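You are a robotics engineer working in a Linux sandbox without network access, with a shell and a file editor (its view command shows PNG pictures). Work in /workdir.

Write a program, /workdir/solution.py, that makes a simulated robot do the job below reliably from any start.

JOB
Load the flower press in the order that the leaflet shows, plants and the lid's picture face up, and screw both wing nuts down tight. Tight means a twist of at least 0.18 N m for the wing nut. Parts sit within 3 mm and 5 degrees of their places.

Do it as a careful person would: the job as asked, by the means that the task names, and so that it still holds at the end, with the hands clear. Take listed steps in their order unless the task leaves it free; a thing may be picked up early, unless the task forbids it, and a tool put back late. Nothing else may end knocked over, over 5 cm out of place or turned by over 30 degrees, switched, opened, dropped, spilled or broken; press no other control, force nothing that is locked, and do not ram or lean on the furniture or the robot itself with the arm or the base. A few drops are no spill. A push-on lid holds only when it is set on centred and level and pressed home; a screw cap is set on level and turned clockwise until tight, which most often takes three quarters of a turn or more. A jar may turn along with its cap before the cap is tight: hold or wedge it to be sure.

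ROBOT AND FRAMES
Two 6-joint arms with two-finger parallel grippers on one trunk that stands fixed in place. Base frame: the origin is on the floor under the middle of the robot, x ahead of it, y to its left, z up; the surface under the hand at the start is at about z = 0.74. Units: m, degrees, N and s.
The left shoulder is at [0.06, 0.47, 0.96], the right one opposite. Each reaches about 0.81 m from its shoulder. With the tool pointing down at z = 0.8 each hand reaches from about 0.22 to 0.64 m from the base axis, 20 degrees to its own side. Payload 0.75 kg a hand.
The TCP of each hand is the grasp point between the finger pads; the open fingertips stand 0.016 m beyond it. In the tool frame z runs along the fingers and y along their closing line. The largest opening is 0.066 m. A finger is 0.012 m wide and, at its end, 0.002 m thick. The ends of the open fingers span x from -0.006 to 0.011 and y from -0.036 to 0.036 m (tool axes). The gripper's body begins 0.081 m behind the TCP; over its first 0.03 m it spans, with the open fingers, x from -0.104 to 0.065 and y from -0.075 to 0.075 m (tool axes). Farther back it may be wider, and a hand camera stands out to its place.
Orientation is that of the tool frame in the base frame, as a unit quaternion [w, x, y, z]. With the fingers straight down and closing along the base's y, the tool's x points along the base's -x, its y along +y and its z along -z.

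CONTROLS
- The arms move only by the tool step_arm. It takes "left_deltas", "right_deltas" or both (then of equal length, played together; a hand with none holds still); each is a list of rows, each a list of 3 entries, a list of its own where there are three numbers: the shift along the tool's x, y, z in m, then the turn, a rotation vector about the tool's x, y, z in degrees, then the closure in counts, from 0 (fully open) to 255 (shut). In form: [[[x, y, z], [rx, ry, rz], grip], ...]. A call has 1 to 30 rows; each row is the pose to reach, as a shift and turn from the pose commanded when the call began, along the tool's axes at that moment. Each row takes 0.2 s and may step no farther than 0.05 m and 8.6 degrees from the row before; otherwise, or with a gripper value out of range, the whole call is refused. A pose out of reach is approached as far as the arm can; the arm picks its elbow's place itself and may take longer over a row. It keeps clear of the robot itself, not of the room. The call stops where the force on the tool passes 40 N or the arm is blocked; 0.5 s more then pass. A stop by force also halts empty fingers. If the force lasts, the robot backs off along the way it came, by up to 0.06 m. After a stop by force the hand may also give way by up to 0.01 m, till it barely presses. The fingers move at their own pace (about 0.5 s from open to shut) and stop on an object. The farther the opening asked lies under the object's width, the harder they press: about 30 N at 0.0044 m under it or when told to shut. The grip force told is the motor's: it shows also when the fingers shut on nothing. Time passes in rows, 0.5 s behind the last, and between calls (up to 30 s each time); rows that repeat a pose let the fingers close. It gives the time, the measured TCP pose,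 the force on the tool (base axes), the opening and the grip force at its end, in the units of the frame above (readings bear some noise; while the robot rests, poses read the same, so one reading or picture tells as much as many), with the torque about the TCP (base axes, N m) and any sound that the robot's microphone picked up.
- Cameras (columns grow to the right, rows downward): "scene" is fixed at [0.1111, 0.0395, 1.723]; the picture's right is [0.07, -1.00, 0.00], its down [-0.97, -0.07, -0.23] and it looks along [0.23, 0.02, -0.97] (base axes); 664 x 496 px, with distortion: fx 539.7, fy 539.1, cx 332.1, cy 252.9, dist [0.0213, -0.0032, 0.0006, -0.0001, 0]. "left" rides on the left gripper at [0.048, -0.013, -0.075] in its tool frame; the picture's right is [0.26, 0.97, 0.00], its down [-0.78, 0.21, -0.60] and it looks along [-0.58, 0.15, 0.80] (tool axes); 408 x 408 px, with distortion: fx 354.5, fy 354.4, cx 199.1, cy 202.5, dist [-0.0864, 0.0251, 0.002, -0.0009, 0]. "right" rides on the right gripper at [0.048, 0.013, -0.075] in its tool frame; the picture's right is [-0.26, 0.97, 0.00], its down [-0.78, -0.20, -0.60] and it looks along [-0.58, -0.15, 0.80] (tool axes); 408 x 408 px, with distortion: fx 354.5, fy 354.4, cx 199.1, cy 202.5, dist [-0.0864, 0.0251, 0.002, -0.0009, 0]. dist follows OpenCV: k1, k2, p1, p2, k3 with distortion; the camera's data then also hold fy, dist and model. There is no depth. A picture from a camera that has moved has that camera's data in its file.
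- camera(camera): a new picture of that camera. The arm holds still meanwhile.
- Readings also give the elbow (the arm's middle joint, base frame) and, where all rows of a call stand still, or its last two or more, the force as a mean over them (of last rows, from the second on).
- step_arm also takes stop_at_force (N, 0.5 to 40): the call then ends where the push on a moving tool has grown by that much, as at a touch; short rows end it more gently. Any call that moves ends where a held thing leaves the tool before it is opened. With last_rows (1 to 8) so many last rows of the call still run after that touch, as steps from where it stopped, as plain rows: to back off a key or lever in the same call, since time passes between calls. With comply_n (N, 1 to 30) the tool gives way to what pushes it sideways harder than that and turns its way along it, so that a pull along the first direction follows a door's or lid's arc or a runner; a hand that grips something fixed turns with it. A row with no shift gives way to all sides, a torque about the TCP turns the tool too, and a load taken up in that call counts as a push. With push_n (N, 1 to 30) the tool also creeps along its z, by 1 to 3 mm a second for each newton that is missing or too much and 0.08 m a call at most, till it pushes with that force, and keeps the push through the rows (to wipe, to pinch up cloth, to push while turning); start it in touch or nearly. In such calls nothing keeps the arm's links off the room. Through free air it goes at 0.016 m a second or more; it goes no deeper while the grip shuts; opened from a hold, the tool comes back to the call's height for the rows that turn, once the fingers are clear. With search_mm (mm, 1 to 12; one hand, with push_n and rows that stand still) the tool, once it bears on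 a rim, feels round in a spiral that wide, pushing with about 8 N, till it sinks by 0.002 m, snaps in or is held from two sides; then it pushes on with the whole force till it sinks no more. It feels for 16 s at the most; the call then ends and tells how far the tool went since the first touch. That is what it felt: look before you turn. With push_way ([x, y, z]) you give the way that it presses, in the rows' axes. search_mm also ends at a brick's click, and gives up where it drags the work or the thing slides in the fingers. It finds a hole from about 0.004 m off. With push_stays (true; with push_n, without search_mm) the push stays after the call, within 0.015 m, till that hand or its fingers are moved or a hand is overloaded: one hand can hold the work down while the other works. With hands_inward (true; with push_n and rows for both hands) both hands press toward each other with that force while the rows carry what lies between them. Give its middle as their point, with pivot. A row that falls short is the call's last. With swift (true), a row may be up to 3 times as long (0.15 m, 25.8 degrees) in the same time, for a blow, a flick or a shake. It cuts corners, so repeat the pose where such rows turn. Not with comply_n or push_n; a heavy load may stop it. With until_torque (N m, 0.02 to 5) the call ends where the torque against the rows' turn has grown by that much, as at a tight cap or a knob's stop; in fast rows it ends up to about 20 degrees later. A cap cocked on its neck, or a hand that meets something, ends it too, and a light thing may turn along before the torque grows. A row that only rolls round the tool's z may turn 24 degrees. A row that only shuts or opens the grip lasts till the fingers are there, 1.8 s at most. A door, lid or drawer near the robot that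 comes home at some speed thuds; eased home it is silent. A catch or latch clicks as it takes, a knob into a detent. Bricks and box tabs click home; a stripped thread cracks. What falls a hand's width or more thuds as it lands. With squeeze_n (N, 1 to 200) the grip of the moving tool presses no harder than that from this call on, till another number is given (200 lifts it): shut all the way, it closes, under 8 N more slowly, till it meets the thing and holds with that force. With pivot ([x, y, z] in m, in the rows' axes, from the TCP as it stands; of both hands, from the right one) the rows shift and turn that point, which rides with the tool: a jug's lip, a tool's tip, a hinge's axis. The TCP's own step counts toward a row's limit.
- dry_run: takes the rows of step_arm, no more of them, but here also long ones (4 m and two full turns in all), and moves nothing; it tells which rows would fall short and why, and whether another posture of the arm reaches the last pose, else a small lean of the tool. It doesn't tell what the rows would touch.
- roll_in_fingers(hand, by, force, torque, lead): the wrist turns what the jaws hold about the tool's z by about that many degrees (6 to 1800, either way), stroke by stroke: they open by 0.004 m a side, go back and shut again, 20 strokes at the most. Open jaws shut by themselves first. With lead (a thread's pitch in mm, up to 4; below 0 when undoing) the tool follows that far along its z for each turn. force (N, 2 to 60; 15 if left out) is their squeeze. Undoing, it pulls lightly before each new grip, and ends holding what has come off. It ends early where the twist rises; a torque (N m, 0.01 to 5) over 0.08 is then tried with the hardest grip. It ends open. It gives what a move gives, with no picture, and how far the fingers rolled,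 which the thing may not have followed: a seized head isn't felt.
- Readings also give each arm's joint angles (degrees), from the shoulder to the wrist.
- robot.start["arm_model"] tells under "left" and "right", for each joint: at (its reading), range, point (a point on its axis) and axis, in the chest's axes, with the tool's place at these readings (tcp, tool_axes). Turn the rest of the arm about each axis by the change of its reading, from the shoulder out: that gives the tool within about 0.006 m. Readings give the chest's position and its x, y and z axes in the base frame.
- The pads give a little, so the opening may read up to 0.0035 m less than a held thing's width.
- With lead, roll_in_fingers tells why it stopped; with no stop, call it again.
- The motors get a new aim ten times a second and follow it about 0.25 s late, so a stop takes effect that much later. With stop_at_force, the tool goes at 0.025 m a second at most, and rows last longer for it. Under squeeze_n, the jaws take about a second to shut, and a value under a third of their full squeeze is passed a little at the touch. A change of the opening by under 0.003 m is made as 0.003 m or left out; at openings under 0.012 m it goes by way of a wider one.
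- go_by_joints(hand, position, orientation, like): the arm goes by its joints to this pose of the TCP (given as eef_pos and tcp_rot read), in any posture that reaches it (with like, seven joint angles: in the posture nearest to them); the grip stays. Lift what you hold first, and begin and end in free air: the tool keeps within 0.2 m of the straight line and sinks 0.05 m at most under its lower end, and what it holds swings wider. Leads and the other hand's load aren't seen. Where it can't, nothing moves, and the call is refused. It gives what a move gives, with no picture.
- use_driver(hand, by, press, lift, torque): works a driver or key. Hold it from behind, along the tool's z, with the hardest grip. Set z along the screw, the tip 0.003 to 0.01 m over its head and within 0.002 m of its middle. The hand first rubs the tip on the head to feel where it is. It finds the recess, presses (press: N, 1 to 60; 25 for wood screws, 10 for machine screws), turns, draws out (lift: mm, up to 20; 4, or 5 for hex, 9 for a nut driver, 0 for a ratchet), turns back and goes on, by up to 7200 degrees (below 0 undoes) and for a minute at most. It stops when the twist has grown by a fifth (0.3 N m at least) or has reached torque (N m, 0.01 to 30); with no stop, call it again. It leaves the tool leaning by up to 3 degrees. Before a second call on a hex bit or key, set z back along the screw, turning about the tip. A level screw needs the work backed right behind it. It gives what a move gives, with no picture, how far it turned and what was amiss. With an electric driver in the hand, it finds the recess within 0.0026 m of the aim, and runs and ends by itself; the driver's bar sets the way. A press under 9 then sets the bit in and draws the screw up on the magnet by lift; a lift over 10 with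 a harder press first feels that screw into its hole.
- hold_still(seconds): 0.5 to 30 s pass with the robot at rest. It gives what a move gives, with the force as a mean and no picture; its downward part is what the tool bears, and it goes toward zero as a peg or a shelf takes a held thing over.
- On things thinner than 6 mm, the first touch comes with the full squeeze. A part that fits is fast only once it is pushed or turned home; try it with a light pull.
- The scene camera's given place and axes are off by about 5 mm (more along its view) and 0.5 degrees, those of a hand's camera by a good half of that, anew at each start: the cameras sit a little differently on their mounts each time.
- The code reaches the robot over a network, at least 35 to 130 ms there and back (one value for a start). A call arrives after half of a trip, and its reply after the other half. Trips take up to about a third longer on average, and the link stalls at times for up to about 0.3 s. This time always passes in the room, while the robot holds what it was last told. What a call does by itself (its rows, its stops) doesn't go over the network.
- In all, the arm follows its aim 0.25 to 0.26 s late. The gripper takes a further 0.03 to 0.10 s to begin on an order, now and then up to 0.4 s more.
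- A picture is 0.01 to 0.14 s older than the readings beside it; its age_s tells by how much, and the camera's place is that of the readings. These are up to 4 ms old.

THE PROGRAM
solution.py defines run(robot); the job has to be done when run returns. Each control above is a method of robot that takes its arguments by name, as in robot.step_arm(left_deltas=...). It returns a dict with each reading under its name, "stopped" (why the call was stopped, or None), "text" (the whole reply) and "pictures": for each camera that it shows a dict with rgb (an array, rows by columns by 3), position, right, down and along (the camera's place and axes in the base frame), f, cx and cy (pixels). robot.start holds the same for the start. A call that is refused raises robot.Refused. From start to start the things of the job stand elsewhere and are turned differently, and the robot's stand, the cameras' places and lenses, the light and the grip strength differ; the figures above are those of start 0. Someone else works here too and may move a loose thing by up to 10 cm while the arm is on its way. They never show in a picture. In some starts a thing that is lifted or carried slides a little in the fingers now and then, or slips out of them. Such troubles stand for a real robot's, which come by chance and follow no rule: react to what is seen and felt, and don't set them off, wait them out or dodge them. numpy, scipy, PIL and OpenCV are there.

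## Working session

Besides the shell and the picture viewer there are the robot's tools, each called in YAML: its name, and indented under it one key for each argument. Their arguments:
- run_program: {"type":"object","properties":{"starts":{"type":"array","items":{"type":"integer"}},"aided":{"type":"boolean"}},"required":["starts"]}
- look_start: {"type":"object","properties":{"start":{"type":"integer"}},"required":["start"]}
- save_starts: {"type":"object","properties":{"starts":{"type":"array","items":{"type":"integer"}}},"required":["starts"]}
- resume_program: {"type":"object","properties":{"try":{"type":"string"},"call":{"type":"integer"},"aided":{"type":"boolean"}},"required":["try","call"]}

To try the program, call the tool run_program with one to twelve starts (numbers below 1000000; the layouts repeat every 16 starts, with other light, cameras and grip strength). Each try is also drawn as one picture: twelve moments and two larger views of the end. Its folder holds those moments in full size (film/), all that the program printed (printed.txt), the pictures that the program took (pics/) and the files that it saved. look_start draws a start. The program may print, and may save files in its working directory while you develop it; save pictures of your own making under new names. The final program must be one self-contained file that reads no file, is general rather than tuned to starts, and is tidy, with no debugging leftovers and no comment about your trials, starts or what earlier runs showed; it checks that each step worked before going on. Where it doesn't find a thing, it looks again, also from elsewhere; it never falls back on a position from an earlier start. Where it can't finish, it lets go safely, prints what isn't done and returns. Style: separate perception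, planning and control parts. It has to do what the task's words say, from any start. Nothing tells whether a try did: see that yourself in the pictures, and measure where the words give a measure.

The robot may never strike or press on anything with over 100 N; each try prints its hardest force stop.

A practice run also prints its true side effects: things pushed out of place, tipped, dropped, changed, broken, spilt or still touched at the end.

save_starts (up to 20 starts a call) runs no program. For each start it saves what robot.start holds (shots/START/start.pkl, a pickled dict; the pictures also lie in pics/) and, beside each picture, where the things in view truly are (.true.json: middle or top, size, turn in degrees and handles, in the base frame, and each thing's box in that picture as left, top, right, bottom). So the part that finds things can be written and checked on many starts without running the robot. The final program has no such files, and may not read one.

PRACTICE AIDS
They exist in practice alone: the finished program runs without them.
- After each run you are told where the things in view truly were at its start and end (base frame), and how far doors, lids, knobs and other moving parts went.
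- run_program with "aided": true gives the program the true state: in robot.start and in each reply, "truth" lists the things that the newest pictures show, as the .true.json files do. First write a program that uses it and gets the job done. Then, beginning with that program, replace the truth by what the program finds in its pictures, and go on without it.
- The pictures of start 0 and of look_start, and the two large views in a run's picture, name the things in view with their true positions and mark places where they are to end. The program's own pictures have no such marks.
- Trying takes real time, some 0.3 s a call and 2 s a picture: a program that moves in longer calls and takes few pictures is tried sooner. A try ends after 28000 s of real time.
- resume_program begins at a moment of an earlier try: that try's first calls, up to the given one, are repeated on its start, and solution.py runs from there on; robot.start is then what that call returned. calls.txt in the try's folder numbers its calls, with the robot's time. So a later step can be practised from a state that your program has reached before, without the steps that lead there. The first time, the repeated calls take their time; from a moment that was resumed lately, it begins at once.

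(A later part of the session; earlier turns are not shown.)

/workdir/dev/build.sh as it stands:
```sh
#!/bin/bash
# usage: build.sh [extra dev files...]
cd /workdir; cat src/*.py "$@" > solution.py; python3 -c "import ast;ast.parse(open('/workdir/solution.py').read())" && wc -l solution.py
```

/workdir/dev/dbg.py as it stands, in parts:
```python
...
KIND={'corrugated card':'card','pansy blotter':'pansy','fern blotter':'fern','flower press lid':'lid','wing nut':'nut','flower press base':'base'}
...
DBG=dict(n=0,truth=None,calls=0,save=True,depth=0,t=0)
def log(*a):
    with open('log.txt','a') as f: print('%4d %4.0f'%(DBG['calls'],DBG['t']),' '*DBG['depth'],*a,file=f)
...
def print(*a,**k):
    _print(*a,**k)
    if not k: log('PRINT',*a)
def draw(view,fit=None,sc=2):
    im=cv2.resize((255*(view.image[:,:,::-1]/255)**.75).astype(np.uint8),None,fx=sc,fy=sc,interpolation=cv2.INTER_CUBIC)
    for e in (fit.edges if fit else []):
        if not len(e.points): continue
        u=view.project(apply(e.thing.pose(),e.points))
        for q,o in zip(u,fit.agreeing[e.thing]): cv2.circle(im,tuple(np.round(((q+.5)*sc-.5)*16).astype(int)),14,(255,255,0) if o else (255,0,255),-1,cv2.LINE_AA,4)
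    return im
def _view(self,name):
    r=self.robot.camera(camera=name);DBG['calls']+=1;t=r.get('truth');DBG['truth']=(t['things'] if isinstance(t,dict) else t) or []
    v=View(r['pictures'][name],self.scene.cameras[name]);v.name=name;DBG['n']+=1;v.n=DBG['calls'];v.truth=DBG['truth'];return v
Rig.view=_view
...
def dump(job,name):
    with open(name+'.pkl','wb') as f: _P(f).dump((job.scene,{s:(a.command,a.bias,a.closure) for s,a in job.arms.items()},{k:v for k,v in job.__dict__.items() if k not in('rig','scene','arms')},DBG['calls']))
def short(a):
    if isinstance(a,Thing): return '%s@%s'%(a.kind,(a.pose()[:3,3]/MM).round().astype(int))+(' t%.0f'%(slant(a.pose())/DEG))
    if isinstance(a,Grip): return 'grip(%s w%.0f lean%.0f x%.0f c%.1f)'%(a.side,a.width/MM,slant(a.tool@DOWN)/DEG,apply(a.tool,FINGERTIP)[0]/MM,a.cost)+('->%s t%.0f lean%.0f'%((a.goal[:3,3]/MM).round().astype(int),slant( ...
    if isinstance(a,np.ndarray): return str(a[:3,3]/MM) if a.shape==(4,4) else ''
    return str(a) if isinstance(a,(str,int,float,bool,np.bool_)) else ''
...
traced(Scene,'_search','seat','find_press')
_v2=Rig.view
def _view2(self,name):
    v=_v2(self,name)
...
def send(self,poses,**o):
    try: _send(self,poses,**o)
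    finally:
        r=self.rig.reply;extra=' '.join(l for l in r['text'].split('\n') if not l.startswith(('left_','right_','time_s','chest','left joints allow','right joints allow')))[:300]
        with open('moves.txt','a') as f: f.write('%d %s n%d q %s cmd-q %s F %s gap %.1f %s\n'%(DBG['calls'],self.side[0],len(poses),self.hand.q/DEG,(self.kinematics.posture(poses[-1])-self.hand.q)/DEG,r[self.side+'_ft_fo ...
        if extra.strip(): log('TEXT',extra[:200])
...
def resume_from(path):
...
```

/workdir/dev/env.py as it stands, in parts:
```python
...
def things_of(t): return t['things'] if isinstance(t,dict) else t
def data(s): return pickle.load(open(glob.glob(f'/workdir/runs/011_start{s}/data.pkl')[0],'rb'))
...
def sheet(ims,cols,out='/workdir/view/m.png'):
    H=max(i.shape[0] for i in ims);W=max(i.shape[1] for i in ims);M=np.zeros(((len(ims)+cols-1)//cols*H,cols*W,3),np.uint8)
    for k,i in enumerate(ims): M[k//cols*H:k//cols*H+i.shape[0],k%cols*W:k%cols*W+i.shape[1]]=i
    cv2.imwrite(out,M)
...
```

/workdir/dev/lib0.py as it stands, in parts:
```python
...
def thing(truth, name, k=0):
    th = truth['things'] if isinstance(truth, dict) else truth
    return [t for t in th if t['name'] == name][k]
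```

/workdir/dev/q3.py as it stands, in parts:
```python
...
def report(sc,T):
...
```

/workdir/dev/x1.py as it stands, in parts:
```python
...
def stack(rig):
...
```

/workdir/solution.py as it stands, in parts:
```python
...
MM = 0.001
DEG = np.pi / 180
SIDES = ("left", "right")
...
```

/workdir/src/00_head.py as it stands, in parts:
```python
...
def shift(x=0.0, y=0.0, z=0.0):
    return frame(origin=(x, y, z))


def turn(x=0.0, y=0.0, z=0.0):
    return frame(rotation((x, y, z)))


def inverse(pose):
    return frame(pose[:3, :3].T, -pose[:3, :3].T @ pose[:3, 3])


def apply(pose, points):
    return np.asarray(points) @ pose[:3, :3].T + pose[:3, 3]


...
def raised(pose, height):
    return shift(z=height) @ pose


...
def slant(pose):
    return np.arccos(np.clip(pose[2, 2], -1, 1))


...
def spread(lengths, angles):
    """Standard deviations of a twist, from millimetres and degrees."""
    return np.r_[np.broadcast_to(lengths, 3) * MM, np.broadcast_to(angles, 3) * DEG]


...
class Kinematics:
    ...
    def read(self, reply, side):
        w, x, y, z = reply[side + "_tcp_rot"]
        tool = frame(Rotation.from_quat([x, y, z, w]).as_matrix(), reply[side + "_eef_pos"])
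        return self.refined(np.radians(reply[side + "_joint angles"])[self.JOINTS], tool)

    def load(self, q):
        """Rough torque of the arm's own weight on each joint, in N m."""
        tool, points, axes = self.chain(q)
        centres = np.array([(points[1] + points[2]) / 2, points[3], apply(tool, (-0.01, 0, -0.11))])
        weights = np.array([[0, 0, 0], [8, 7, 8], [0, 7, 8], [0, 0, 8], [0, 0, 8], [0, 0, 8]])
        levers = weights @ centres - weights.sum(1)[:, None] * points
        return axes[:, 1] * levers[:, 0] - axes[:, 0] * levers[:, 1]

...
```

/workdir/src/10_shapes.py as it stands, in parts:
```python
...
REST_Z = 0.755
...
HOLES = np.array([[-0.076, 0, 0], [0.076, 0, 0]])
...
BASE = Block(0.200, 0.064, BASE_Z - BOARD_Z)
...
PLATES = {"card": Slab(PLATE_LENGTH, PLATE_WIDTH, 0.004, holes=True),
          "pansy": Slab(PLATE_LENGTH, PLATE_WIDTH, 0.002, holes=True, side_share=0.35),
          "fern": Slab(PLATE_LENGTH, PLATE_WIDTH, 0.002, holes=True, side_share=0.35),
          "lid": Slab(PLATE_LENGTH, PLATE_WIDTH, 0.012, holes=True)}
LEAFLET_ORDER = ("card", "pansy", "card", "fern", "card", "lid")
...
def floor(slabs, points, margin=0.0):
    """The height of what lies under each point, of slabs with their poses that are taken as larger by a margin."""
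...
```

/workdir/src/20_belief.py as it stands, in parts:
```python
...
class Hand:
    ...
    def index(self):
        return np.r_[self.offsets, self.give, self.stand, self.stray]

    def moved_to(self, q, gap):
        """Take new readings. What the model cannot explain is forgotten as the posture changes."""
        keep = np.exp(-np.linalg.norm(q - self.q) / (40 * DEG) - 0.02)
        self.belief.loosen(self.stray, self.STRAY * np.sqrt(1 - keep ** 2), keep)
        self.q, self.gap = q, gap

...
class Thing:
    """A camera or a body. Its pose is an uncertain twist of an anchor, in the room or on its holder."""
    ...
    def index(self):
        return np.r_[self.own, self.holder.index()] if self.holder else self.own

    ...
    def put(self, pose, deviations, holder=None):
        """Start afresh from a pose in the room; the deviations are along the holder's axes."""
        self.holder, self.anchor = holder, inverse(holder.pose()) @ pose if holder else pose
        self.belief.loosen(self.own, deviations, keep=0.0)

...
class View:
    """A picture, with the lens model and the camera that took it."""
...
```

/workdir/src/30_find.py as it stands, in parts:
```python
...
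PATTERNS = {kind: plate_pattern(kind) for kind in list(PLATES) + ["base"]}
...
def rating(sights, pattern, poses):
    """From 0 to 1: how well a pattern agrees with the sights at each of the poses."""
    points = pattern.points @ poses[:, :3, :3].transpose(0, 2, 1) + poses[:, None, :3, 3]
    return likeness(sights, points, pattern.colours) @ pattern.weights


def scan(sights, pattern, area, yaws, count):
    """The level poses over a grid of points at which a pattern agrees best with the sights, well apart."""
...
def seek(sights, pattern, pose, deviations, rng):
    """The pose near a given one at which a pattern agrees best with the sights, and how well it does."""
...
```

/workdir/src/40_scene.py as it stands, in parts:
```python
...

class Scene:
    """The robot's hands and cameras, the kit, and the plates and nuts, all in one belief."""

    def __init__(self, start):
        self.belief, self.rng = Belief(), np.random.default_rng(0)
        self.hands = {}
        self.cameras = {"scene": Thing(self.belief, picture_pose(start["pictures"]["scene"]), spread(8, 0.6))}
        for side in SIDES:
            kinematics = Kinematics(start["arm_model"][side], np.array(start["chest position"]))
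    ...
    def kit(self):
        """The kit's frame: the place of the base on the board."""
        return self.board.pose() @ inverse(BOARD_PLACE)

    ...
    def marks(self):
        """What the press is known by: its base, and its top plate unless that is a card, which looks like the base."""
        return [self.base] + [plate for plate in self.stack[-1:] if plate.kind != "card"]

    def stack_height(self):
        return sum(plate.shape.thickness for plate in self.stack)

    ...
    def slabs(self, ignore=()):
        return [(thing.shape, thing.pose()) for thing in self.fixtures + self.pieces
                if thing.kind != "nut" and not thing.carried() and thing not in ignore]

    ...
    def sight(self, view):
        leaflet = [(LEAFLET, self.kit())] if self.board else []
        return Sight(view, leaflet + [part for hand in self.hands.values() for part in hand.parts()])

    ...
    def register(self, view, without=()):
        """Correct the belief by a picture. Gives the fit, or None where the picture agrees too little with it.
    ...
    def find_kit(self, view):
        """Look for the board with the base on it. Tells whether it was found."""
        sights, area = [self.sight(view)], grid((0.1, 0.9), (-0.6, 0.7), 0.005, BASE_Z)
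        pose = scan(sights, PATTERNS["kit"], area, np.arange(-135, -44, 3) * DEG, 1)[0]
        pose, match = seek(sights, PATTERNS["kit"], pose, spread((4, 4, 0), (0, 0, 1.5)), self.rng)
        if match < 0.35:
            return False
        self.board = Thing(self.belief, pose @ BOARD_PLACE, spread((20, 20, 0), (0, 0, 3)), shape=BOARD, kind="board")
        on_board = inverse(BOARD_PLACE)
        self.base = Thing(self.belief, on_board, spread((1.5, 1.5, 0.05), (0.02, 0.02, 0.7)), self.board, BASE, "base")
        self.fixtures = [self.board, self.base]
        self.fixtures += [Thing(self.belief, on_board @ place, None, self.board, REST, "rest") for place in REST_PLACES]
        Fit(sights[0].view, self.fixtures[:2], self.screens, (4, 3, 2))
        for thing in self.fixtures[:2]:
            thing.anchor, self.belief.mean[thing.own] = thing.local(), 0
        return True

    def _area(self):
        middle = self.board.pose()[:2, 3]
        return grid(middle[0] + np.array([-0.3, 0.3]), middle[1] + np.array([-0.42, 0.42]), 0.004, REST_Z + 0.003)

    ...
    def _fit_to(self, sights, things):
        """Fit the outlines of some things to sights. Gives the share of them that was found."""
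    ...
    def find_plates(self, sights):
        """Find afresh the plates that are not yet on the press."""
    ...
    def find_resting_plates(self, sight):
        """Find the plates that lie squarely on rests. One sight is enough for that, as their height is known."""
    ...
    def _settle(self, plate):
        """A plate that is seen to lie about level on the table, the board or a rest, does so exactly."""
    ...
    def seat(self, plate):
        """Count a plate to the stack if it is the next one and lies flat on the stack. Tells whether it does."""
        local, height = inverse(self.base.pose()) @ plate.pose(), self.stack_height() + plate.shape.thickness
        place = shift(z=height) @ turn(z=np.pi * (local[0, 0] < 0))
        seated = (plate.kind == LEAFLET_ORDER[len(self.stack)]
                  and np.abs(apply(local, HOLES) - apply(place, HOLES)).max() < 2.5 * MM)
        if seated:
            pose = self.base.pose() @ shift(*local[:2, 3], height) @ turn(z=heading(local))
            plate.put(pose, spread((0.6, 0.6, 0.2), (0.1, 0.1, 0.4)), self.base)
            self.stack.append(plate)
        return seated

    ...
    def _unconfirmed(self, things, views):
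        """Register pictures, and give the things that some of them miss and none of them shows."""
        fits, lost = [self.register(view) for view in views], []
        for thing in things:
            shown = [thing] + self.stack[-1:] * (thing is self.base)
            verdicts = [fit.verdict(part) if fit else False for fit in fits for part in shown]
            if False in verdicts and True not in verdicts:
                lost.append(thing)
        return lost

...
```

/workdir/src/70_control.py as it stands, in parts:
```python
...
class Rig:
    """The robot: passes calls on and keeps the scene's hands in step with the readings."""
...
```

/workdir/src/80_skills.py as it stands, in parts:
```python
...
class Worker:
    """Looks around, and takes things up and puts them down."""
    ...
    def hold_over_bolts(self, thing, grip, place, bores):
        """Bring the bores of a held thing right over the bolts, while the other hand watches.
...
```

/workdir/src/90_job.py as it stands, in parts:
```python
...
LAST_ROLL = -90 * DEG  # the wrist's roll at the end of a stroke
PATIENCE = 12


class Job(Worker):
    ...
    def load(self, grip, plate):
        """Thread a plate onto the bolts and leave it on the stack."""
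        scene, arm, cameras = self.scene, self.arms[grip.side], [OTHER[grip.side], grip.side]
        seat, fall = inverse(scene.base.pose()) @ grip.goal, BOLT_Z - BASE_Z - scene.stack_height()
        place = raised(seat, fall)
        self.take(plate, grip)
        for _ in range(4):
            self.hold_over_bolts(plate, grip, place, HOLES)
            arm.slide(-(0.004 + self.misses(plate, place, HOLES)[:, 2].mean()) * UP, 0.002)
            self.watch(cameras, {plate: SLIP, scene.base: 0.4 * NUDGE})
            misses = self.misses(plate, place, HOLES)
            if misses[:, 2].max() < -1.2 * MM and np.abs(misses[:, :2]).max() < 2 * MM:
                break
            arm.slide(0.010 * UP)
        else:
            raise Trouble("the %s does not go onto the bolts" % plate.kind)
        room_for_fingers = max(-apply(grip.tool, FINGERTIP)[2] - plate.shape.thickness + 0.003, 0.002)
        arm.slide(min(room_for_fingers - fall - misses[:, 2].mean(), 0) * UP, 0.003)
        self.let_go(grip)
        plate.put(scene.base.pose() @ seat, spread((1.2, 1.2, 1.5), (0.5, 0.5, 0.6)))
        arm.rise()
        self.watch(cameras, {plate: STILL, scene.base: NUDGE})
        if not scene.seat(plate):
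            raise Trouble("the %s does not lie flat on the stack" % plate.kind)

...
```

```bash
cd /workdir; grep -n "marks\|DBG_PLATES\|_candidates" src/*.py; sed -n '/def _fit_to/,/def find_resting_plates/p' src/40_scene.py
```

```text
src/10_shapes.py:180:            marks = np.arange(0.5 * MM, ends[-1], 1.2 * MM)
src/10_shapes.py:181:            run = np.searchsorted(ends, marks)
src/10_shapes.py:182:            rim = loop[run] + runs[run] + unit(runs[run]) * (marks - ends[run])[:, None]
src/40_scene.py:46:    def marks(self):
src/40_scene.py:80:        unseen = set(self.stack).difference(self.marks()).union(without)
src/40_scene.py:82:        landmarks = [thing for thing in things if thing.kind not in ("rest", "nut") and not thing.carried()]
src/40_scene.py:86:            guess = search_camera(view, landmarks, self.rng) if search else None
src/40_scene.py:137:        top = self.marks()[-1]
src/40_scene.py:143:                self._fit_to(sights, self.marks())
    def _fit_to(self, sights, things):
        """Fit the outlines of some things to sights. Gives the share of them that was found."""
        counts = np.array([0, 1])
        for sight in sights if things else ():
            screens = [(None, part) for part in sight.screens]
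            fit = Fit(sight.view, things, lambda: screens + self.screens(hands=False), (4, 3, 2, 1.5))
            fit.keep()
            counts += np.sum(list(fit.support.values()), 0)
        return counts[0] / counts[1]

    def find_press(self, sights):
        """Put the press where its top is seen, near where it was. Tells whether it is seen."""
        top = self.marks()[-1]
        for reach in (1, 4):
            deviations = reach * spread((10, 10, 0), (0, 0, 7))
            pose, match = seek(sights, PATTERNS[top.kind], top.pose(), deviations, self.rng)
            if match > 0.5:
                self.move_press(pose @ inverse(top.pose()) @ self.base.pose(), 2)
                self._fit_to(sights, self.marks())
                return True
        return False

    def move_press(self, pose, doubt):
        """Take the press as standing on the board at about this pose, within a doubt in millimetres."""
        level = shift(*pose[:2, 3], BASE_Z) @ turn(z=heading(pose))
        self.base.put(level, spread((doubt, doubt, 0.05), (0.02, 0.02, 0.7 * doubt)), self.board)

    def find_plates(self, sights):
        """Find afresh the plates that are not yet on the press."""
        self.pieces = [thing for thing in self.pieces if thing.holder or thing.kind == "nut"]
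        top, wanted = self.base.pose() @ shift(z=self.stack_height()), LEAFLET_ORDER[len(self.stack):]
        for kind in dict.fromkeys(wanted):
            count, found = wanted.count(kind), []
            for pose in scan(sights, PATTERNS[kind], self._area(), np.arange(0, 360, 8) * DEG, count + 1):
                over_press = np.linalg.norm((pose - top)[:2, 3]) < 0.04
                pose[2, 3] = (top[2, 3] + 0.010 if over_press else REST_Z) + PLATES[kind].thickness
                pose, match = seek(sights, PATTERNS[kind], pose, spread((5, 5, 16 if over_press else 6), 5), self.rng)
                if match > 0.45:
                    found.append((over_press - match, pose))
            for _, pose in sorted(found, key=lambda entry: entry[0])[:count]:
                backward = kind != "fern" and pose[:3, 0] @ top[:3, 0] < 0
                self._add(kind, pose @ turn(z=np.pi * backward), spread(3, 3))
        self._fit_to(sights, self.loose(*PLATES))
        for plate in self.loose(*PLATES):
            self._settle(plate)

    def find_resting_plates(self, sight):
```

```bash
cd /workdir; python3 - <<'E'
def sub(f,a,b,n=1):
    s=open(f).read(); assert s.count(a)>=1,(f,a); open(f,'w').write(s.replace(a,b) if n==0 else s.replace(a,b,n))
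f='src/40_scene.py'
s=open(f).read()
a=s.index('    def find_plates');b=s.index('    def find_resting_plates')
s=s[:a]+'''    def find_plates(self, sights):
        """Find afresh the plates that are not yet counted to the stack."""
        self.pieces = [thing for thing in self.pieces if thing in self.stack or thing.kind == "nut"]
        wanted, plates = LEAFLET_ORDER[len(self.stack):], []
        for kind in dict.fromkeys(wanted):
            found = sorted(self._candidates(sights, kind, wanted.count(kind) + 1), key=lambda entry: -entry[0])
            plates += [plate for _, plate in found[:wanted.count(kind)]]
        self.pieces += plates
        self._fit_to(sights, plates)
        for plate in plates:
            self._settle(plate)

    def _candidates(self, sights, kind, count):
        """Plates of a kind that both colours and edges speak for, each with its merit."""
        shape, guesses = PLATES[kind], []
        seat = self.base.pose() @ shift(z=self.stack_height() + shape.thickness)
        for pose in scan(sights, PATTERNS[kind], self._area(), np.arange(0, 360, 8) * DEG, count):
            over_press = np.linalg.norm((pose - seat)[:2, 3]) < 0.04
            pose[2, 3] = seat[2, 3] + 0.010 if over_press else REST_Z + shape.thickness
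            pose, match = seek(sights, PATTERNS[kind], pose, spread((5, 5, 16 if over_press else 6), 5), self.rng)
            backward = kind != "fern" and pose[:3, 0] @ seat[:3, 0] < 0
            guesses.append((pose @ turn(z=np.pi * backward), spread(3, 3), match, over_press))
        if kind == LEAFLET_ORDER[len(self.stack)]:
            guesses.append((seat, SEATED, rating(sights, PATTERNS[kind], seat[None])[0], True))
        found, best_over_press = [], []
        for pose, deviations, match, over_press in guesses:
            if match > 0.45:
                plate = Thing(self.belief, pose, deviations, shape=shape, kind=kind)
                share = self._fit_to(sights, [plate])
                if share > (0.5 if over_press else 0.4):
                    (best_over_press if over_press else found).append((match + share - 0.3 * over_press, plate))
        return found + sorted(best_over_press, key=lambda entry: entry[0])[-1:]

'''+s[b:]
open(f,'w').write(s)
sub(f,'''class Scene:''','''SEATED = spread((0.6, 0.6, 0.2), (0.1, 0.1, 0.4))  # the play of a plate on the stack


class Scene:''')
sub(f,'plate.put(pose, spread((0.6, 0.6, 0.2), (0.1, 0.1, 0.4)), self.base)','plate.put(pose, SEATED, self.base)')
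sub(f,'''            shown = [thing] + self.stack[-1:] * (thing is self.base)
''','''            shown = self.marks() if thing is self.base else [thing]
''')
f='src/90_job.py'
sub(f,'''        for _ in range(4):
            self.hold_over_bolts(plate, grip, place, HOLES)
''','''        for x, y in TRIALS:
            self.hold_over_bolts(plate, grip, shift(x, y) @ place, HOLES)
''')
sub(f,'''        plate.put(scene.base.pose() @ seat, spread((1.2, 1.2, 1.5), (0.5, 0.5, 0.6)))
''','''        plate.put(scene.base.pose() @ seat, SEATED, scene.base)
''')
sub(f,'''PATIENCE = 12
''','''TRIALS = np.array([(0, 0), (0, -0.9), (0, 0.9), (-0.8, 0), (0.8, 0)]) * MM  # where to try a plate, off the bolts
PATIENCE = 12
''')
E
grep -l "find_plates" dev/*.py; ls dev
```

```text
dev/q3.py
b1.py
b2.py
build.sh
collect.py
ctl0.py
ctl1.py
dbg.py
e1.py
e2.py
e3.py
env.py
kin0.py
lib0.py
mont.py
n1.py
nutposes.pkl
p1.py
p2.py
p3.py
p4.py
p5.py
p6.py
p7.py
q1.py
q2.py
q3.py
q4.py
t1.py
t2.py
t3.py
t4.py
t5.py
t5b.py
t6.py
tab.py
tab2.py
vis0.py
x1.py
x2.py
x3.py
x4.py
x5.py
x6.py
x7.py
y1.py
y2.py
```

```bash
cd /workdir; cat dev/q3.py; time python3 dev/q3.py 2>&1 | cut -c1-250
```

```text
exec(open('/workdir/dev/env.py').read())
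def report(sc,T):
    b=[t for t in T if t['name']=='flower press base'][0];C=shift(*b['centre'][:2],BASE_Z)@turn(z=-np.pi/2)@inverse(sc.kit());out=[]
    for t in T:
        k=KIND.get(t['name'],'nut' if t['name']=='wing nut' else None)
        if not k: continue
        c=lambda p:apply(C@p.pose(),NUT.middle if k=='nut' else (0,0,-p.shape.thickness/2))
        P=sorted(sc.loose(k),key=lambda p:np.linalg.norm(c(p)-t['centre']))
        if not P or np.linalg.norm(c(P[0])-t['centre'])>.04: out.append('%s MISSING'%k);continue
        p=P[0];e=(c(p)-t['centre'])/MM;dy=wrapped(heading(C@p.pose())-t['yaw']*DEG,np.pi if k in('lid','card') else 2*np.pi)/DEG;dt=slant(p.pose())/DEG-t['tilt']
        if k=='nut': dy=0
        if abs(e).max()>(4 if k=='nut' else 2) or abs(dy)>1.5 or abs(dt)>(15 if k=='nut' else 2): out.append('%s %s y%.1f t%.1f/%d'%(k,e.round(1),dy,dt,t['tilt']))
    return '%d | '%len(sc.pieces)+'; '.join(out)
if __name__=='__main__':
  for s in STARTS[int(sys.argv[1])::2]:
    st,L=data(s);sc=Scene(st);T=things_of(L[0]['truth']);S=[];t0=time.time();R=[]
    for l in L:
        if l['tag'] not in('scene','over','observe'): continue
        for h in SIDES: sc.hands[h].moved_to(l['q'][h],l['gap'][h])
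        v=View(l['pic'],sc.cameras[l['cam']])
        if l['cam']=='scene':
            assert sc.find_kit(v);sc.find_plates([sc.sight(v)]);print(s,'first',report(sc,T).replace('; nut MISSING',''))
        f=sc.register(v);R.append('%s %.2f'%(l['cam'][0],f.share()[0]) if f else l['cam'][0]+' FAIL')
        if f: S.append(sc.sight(v))
    t1=time.time();sc.find_plates(S);t2=time.time();sc.find_nuts(S);print(s,'    ALL',R,report(sc,T),'%.0f %.0f %.0f s'%(t1-t0,t2-t1,time.time()-t2))
Traceback (most recent call last):
  File "/workdir/dev/q3.py", line 15, in <module>
    for s in STARTS[int(sys.argv[1])::2]:
                        ~~~~~~~~^^^
IndexError: list index out of range
real	0m0.961s
user	0m0.738s
sys	0m0.143s
```

```bash
cd /workdir; sed -i "s/sc.find_plates(\[sc.sight(v)\]);print(s,'first',report(sc,T).replace('; nut MISSING',''))/sc.find_resting_plates(sc.sight(v))/" dev/q3.py; export OMP_NUM_THREADS=1; (python3 dev/q3.py 0 > /tmp/a.txt 2>&1 &); python3 dev/q3.py 1 2>&1 | cut -c1-250; sleep 5; cut -c1-250 /tmp/a.txt
```

```text
1     ALL ['s 0.98', 'l 0.99', 'l 0.98'] 8 | nut [ 2.6  1.5 -4.1] y0.0 t-6.6/96 4 2 2 s
4     ALL ['s 0.77', 'l 0.83', 'l 0.88', 'r 0.75', 'r 0.87'] 8 | card [-3.8  2.2  0. ] y-0.2 t0.0/0; pansy [-3.9  4.5 -4.3] y-0.2 t0.7/1; card [-4.4  1.6  0. ] y-0.5 t0.0/0; fern [-6.9  2.6  8.1] y-1.1 t3.8/0; card [-7.   0.1  0. ] y-1.2 t0.0/0; lid 
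6     ALL ['s 0.97', 'l 0.94', 'l 0.98'] 8 | nut [0.2 1.9 0.6] y0.0 t-20.9/96 4 2 2 s
9     ALL ['s 0.99', 'l 0.96', 'l 1.00', 'r 0.94', 'r 0.99'] 8 | card [-7.5  0.1  0. ] y-0.2 t0.0/0; pansy [-8.   0.1  0. ] y-0.1 t0.0/0; card [-7.8  0.   0. ] y-0.5 t0.0/0; fern [-7.8  0.1  0. ] y0.0 t0.0/0; card [-7.9  0.   0. ] y0.6 t0.0/0; lid [-
14     ALL ['s 0.97', 'l 0.98', 'l 0.98'] 8 | nut [ 1.1  0.8 -4. ] y0.0 t0.5/132; nut [ 1.7  0.1 -2.9] y0.0 t19.4/118 4 2 1 s
40     ALL ['s 0.84', 'l 0.88', 'l 0.98', 'r 0.76', 'r 0.94'] 8 | card [ 0.5 -4.3  0. ] y0.1 t0.0/0; pansy [ 3.  -4.3  0.3] y0.1 t0.3/8; card [ 0.1 -3.1  0. ] y0.7 t0.0/0; fern [ 5.6 23.2 -5.6] y-178.5 t2.9/9; lid [ 2.8 -2.8  1. ] y0.7 t0.1/9; nut [1
0     ALL ['s 0.85', 'l 0.90', 'l 0.95', 'r 0.79', 'r 0.96'] 8 | fern [ -1.2 -21.4   3. ] y0.3 t1.1/0 5 4 4 s
2     ALL ['s 0.95', 'l 0.96', 'l 0.97', 'r 0.96', 'r 0.98'] 8 | card [5.6 2.  0. ] y-0.6 t0.0/0; pansy [2.9 2.  0. ] y-0.6 t0.0/0; card [5.4 1.  0. ] y-1.1 t0.0/0; fern [2.8 1.1 0. ] y-0.7 t0.0/0; card [ 5.2 -0.8  0. ] y-0.1 t0.0/0; lid [ 2.7 -1.1  
5     ALL ['s 0.91', 'l 0.86', 'l 0.96', 'r 0.91'] 6 | pansy [ 2.2 -0.8 -3.3] y0.4 t3.2/0; fern MISSING; lid MISSING 4 3 2 s
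8     ALL ['s 0.82', 'l 0.93', 'l 0.99', 'r 0.80', 'r 0.94'] 7 | lid MISSING 5 4 3 s
13     ALL ['s 0.83', 'l 0.92', 'l 0.97', 'r 0.81', 'r 0.97'] 7 | pansy [ 2.   1.  -6.7] y-0.8 t-2.0/10; lid MISSING; nut [-0.1  1.7  1.2] y0.0 t-20.2/96 5 3 2 s
15     ALL ['s 0.86', 'l 0.93', 'l 0.95'] 8 | lid [-0.  -0.2 -2. ] y0.2 t0.0/0 4 2 2 s
```

```bash
cd /workdir; cat > dev/q5.py <<'E'
__name__='x'
exec(open('/workdir/dev/q3.py').read())
_f=Scene._fit_to
def ft(self,sights,things):
    r=_f(self,sights,things)
    if len(things)==1: print('   cand',things[0].kind,(things[0].pose()[:3,3]*1000).round(),'t%.0f share %.2f'%(slant(things[0].pose())/DEG,r))
    return r
Scene._fit_to=ft
ims=[]
for s in map(int,sys.argv[1:]):
    st,L=data(s);sc=Scene(st);T=things_of(L[0]['truth']);S=[];R=[]
    for l in L:
        if l['tag'] not in('scene','over','observe'): continue
        for h in SIDES: sc.hands[h].moved_to(l['q'][h],l['gap'][h])
        v=View(l['pic'],sc.cameras[l['cam']])
        if l['cam']=='scene': assert sc.find_kit(v);sc.find_resting_plates(sc.sight(v))
        f=sc.register(v);print(l['cam'],f.share(),'base in kit',(inverse(sc.kit())@sc.base.pose())[:3,3]*1000,'board',sc.board.pose()[:3,3]*1000);ims.append(draw(v,f,1))
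        if f: S.append(sc.sight(v))
    sc.find_plates(S);print(s,report(sc,T));print([(t['name'][:5],t['centre'],t['tilt']) for t in T if t['name'] in KIND or 'board' in t['name']])
sheet(ims,5)
E
python3 dev/q5.py 9 8
```

```text
scene (np.float64(0.9895397489539749), np.int64(946)) base in kit [-0.27 -6.78 -0.  ] board [464.36  55.33 746.  ]
left (np.float64(0.9649595687331537), np.int64(716)) base in kit [ 0.08 -7.28 -0.  ] board [464.21  55.44 746.  ]
left (np.float64(0.9953488372093023), np.int64(428)) base in kit [-0.04 -7.39 -0.01] board [463.88  55.52 746.  ]
right (np.float64(0.9384816753926701), np.int64(717)) base in kit [-0.02 -7.52 -0.  ] board [463.79  55.71 746.  ]
right (np.float64(0.9907407407407407), np.int64(428)) base in kit [-0.06 -7.62 -0.  ] board [463.87  55.68 746.  ]
   cand card [419. 171. 759.] t0 share 0.99
   cand card [331. 170. 758.] t3 share 0.98
   cand card [591. 171. 759.] t0 share 0.99
   cand card [511.  65. 754.] t8 share 0.95
   cand card [507.  55. 762.] t0 share 0.52
   cand pansy [331. -59. 759.] t1 share 1.00
   cand fern [419. -59. 757.] t0 share 1.00
   cand lid [591. -59. 767.] t0 share 1.00
9 6 | card [-7.5  0.1  0. ] y-0.2 t0.0/0; pansy [-8.   0.1  0. ] y-0.1 t0.0/0; card [-7.8  0.   0. ] y-0.5 t0.0/0; fern [-7.8  0.1  0. ] y0.0 t0.0/0; card [-7.9  0.   0. ] y0.6 t0.0/0; lid [-7.9 -0.2  0. ] y0.1 t0.0/0; nut MISSING; nut MISSING
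[('corru', [0.33, 0.17, 0.757], 0), ('pansy', [0.33, -0.06, 0.756], 0), ('corru', [0.418, 0.17, 0.757], 0), ('fern ', [0.418, -0.06, 0.756], 0), ('corru', [0.59, 0.17, 0.757], 0), ('flowe', [0.59, -0.06, 0.761], 0)]
scene (np.float64(0.8245810055865922), np.int64(738)) base in kit [-1.04  0.45  0.  ] board [457.67 117.38 746.  ]
left (np.float64(0.9310897435897436), np.int64(581)) base in kit [-0.39  0.19  0.  ] board [457.47 117.61 746.  ]
left (np.float64(0.988950276243094), np.int64(358)) base in kit [-0.38  0.06  0.  ] board [457.2  117.62 746.  ]
right (np.float64(0.7957166392092258), np.int64(483)) base in kit [-0.39  0.07  0.  ] board [457.43 117.52 746.  ]
right (np.float64(0.940677966101695), np.int64(333)) base in kit [-0.32  0.03 -0.  ] board [457.28 117.57 746.  ]
   cand card [592. 233. 759.] t0 share 0.99
   cand card [332. 233. 759.] t1 share 0.98
   cand card [420. 233. 759.] t0 share 0.98
   cand card [510. 127. 756.] t6 share 0.82
   cand card [509. 117. 762.] t0 share 0.41
   cand pansy [332.   2. 766.] t8 share 0.99
   cand fern [420.   2. 765.] t9 share 0.82
8 5 | lid MISSING; nut MISSING; nut MISSING
[('corru', [0.327, 0.229, 0.757], 0), ('pansy', [0.325, -0.002, 0.765], 8), ('corru', [0.415, 0.228, 0.757], 0), ('fern ', [0.414, -0.003, 0.765], 9), ('corru', [0.587, 0.227, 0.757], 0), ('flowe', [0.372, -0.108, 0.756], 9)]
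```

View /workdir/view/m.png

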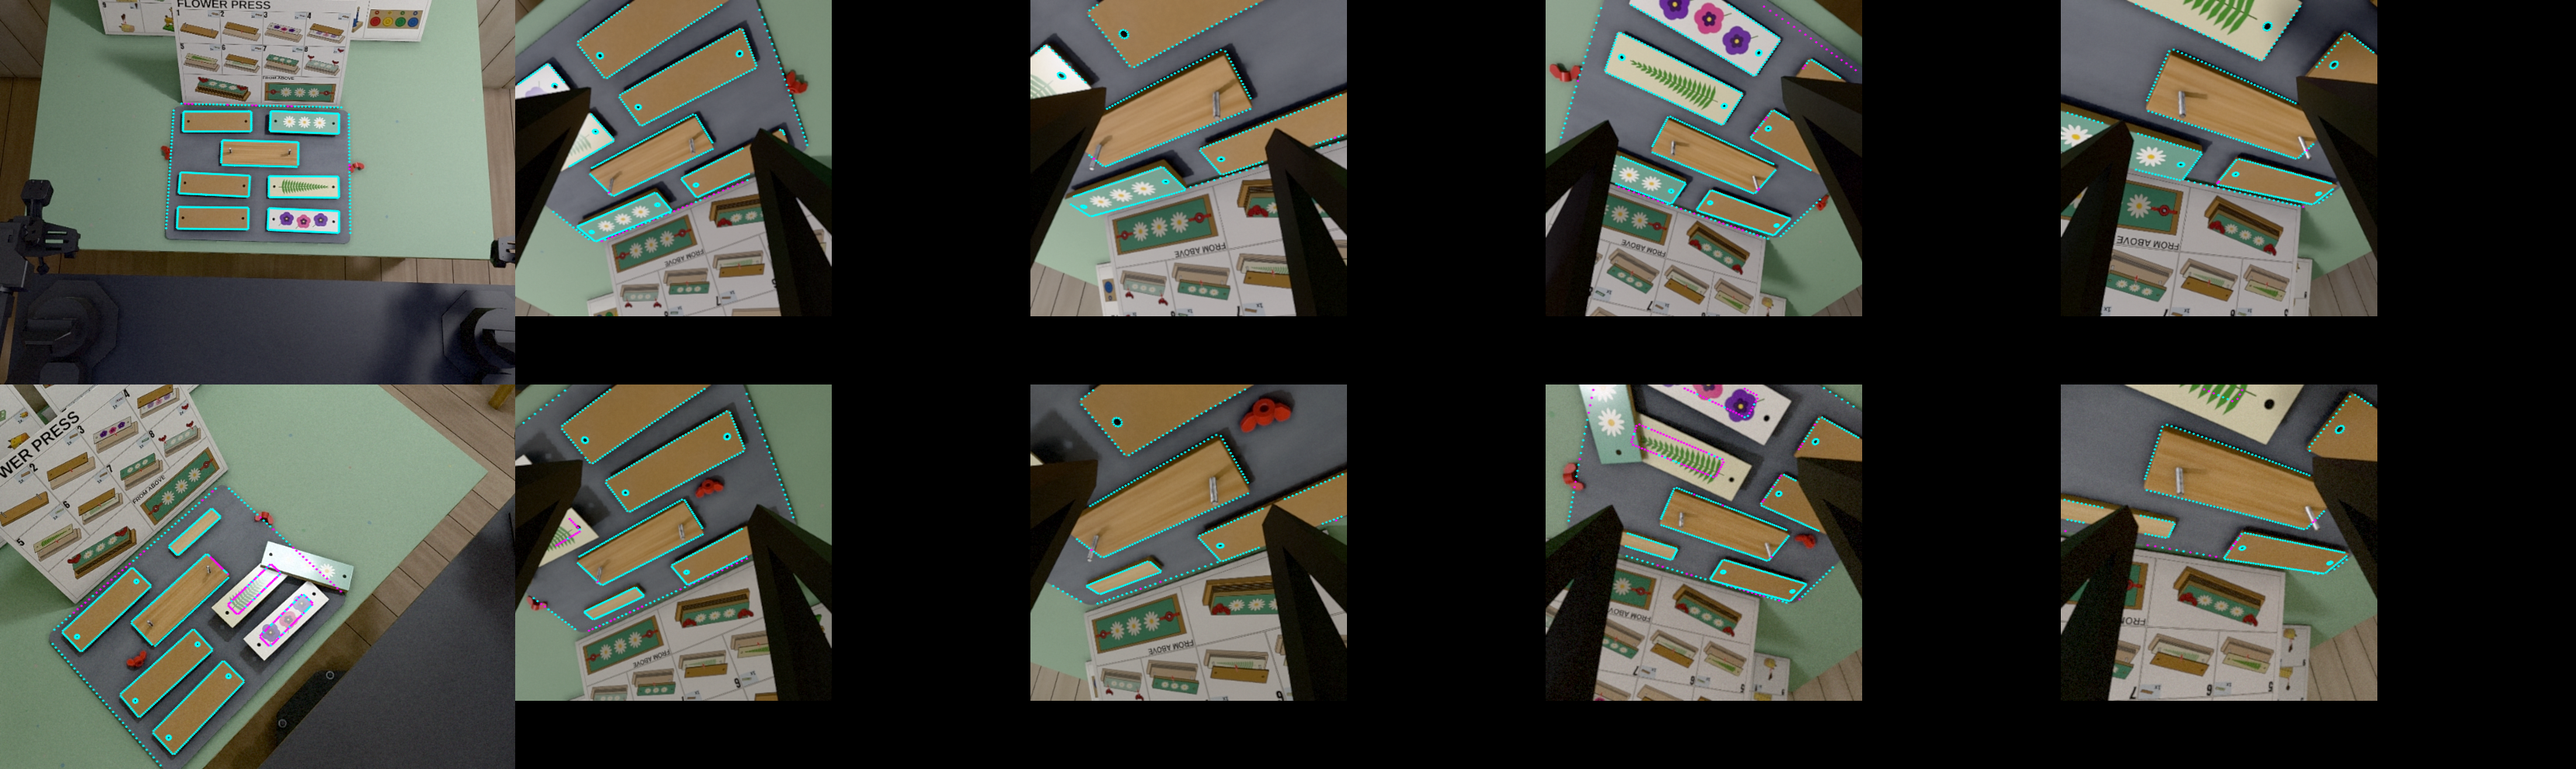

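```bash
cd /workdir; python3 - <<'E'
import json,numpy as np
for s in range(0,60,1):
    T=json.load(open(f'shots/{s}/pics/000_scene.true.json'))['things']
    b=[t for t in T if t['name']=='flower press base'];B=[t for t in T if t['name']=='flower press board']
    if b and B and s<32: print(s,((np.array(b[0]['centre'])-B[0]['centre'])*1000).round(),b[0]['yaw'],B[0]['yaw'],end=' | ')
E
```

```text
0 [50.  0. 22.] -90.0 -90.0 | 1 [50.  0. 22.] -90.0 -90.0 | 2 [50.  0. 22.] -90.0 -90.0 | 3 [50.  0. 22.] -90.0 -90.0 | 4 [50.  0. 22.] -90.0 -90.0 | 5 [50.  0. 22.] -90.0 -90.0 | 6 [50.  0. 22.] -90.0 -90.0 | 7 [50.  0. 22.] -90.0 -90.0 | 8 [50. -1. 22.] -90.0 -90.0 | 9 [50.  0. 22.] -90.0 -90.0 | 10 [50.  0. 22.] -90.0 -90.0 | 11 [50.  0. 22.] -90.0 -90.0 | 12 [50.  0. 22.] -90.0 -90.0 | 13 [50.  0. 22.] -90.0 -90.0 | 14 [50.  0. 22.] -90.0 -90.0 | 15 [50.  0. 22.] -90.0 -90.0 | 16 [50.  0. 22.] -90.0 -90.0 | 17 [50.  0. 22.] -90.0 -90.0 | 18 [50.  0. 22.] -90.0 -90.0 | 19 [50.  0. 22.] -90.0 -90.0 | 20 [50.  0. 22.] -90.0 -90.0 | 21 [50.  0. 22.] -90.0 -90.0 | 22 [50.  0. 22.] -90.0 -90.0 | 23 [50.  0. 22.] -90.0 -90.0 | 24 [50. -1. 22.] -90.0 -90.0 | 25 [50.  0. 22.] -90.0 -90.0 | 26 [50.  0. 22.] -90.0 -90.0 | 27 [50.  0. 22.] -90.0 -90.0 | 28 [50.  0. 22.] -90.0 -90.0 | 29 [50.  0. 22.] -90.0 -90.0 | 30 [50.  0. 22.] -90.0 -90.0 | 31 [50.  0. 22.] -90.0 -90.0 | 
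```

```bash
cd /workdir; python3 - <<'E'
def sub(f,a,b,n=1):
    s=open(f).read(); assert s.count(a)>=1,(f,a); open(f,'w').write(s.replace(a,b) if n==0 else s.replace(a,b,n))
f='src/40_scene.py'
sub(f,'spread((1.5, 1.5, 0.05), (0.02, 0.02, 0.7)), self.board, BASE','spread((0.2, 0.2, 0.05), (0.02, 0.02, 0.1)), self.board, BASE')
sub(f,'''                if share > (0.5 if over_press else 0.4):
''','''                underside = apply(raised(plate.pose(), -shape.thickness), shape.border)
                sunk = (floor(self.slabs(), underside) - underside[:, 2]).max()
                if share > (0.6 if over_press else 0.4) and sunk < (0.003 if over_press else 0.010):
''')
f='dev/dbg.py'
sub(f,'''    v=View(r['pictures'][name],self.scene.cameras[name]);v.name''','''    if DBG.get('rec') is not None: DBG['rec'].append(dict(cam=name,pic=r['pictures'][name],q={s:h.q for s,h in self.scene.hands.items()},gap={s:h.gap for s,h in self.scene.hands.items()},truth=DBG['truth']))
    v=View(r['pictures'][name],self.scene.cameras[name]);v.name''')
sub(f,'''_v2=Rig.view
''','''_survey=Worker.survey
def survey(self,*a,**k):
    name='survey%04d'%DBG['calls'];dump(self,name);DBG['rec']=[]
    try: _survey(self,*a,**k)
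    finally: pickle.dump(DBG['rec'],open(name+'_views.pkl','wb'));DBG['rec']=None
Worker.survey=survey
_f2=Scene._fit_to
def _ft(self,sights,things):
    r=_f2(self,sights,things)
    if len(things)==1 and things[0] not in self.pieces: log('pic cand',short(things[0]),'share %.2f'%r)
    return r
Scene._fit_to=_ft
_v2=Rig.view
''')
sub(f,"extra=' '.join(l for l in r['text'].split('\\n') if not l.startswith(('left_'","extra=' '.join(l for l in r['text'].split('\\n') if not (l.startswith('stops so far') and not r['stopped']) and not l.startswith(('left_'")
E
cat > dev/r.py <<'E'
resume_from('/workdir/runs/029_start6/s0500.pkl')
E
dev/build.sh dev/dbg.py dev/r.py
```

```text
2582 solution.py
```

resume_program:
  try: "029_start6"
  call: 500
  aided: true

```text
start 6: the program ran to its end; ended at 3125 s after 931 calls; force stops 0; side effects: none; picture: runs/032_start6/film.png
truly, at the start (base frame, m): flower press base middle [0.505, 0.205, 0.769], turned -90.0 degrees; corrugated card middle [0.33, 0.32, 0.757], turned -89.0 degrees; pansy blotter middle [0.33, 0.09, 0.756], turned -91.0 degrees; corrugated card middle [0.418, 0.32, 0.757], turned -91.0 degrees; fern blotter middle [0.418, 0.09, 0.756], turned -89.0 degrees; corrugated card middle [0.59, 0.32, 0.757], turned -89.0 degrees; flower press lid middle [0.59, 0.09, 0.761], turned -91.0 degrees; wing nut middle [0.514, 0.338, 0.753], turned -130.0 degrees; wing nut middle [0.446, -0.043, 0.747], turned 105.0 degrees; flower press board middle [0.455, 0.205, 0.747], turned -90.0 degrees; flower press leaflet middle [0.74, 0.205, 0.873], turned -90.0 degrees
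truly, at the end (base frame, m): flower press base middle [0.505, 0.206, 0.769], turned -90.0 degrees; corrugated card middle [0.505, 0.207, 0.766], turned -89.0 degrees; corrugated card middle [0.506, 0.206, 0.76], turned -90.0 degrees; flower press lid middle [0.504, 0.206, 0.78], turned -90.0 degrees; wing nut middle [0.505, 0.282, 0.796], turned 90.0 degrees; wing nut middle [0.506, 0.13, 0.796], turned -92.0 degrees; flower press board middle [0.455, 0.206, 0.747], turned -90.0 degrees
Trying again, as a wing nut is out of reach
Trying again, as the base is not where it was
Trying again, as the base is not where it was
Trying again, as the base is not where it was
Trying again, as the base is not where it was
Trying again, as the base is not where it was
Trying again, as the base is not where it was
Trying again, as the base is not where it was
Trying again, as the base is not where it was
Trying again, as the base is not where it was
Trying again, as the base is not where it was
The press is loaded and both wing nuts are tight.
calls 1431 robot s 3125 real s 2190
```

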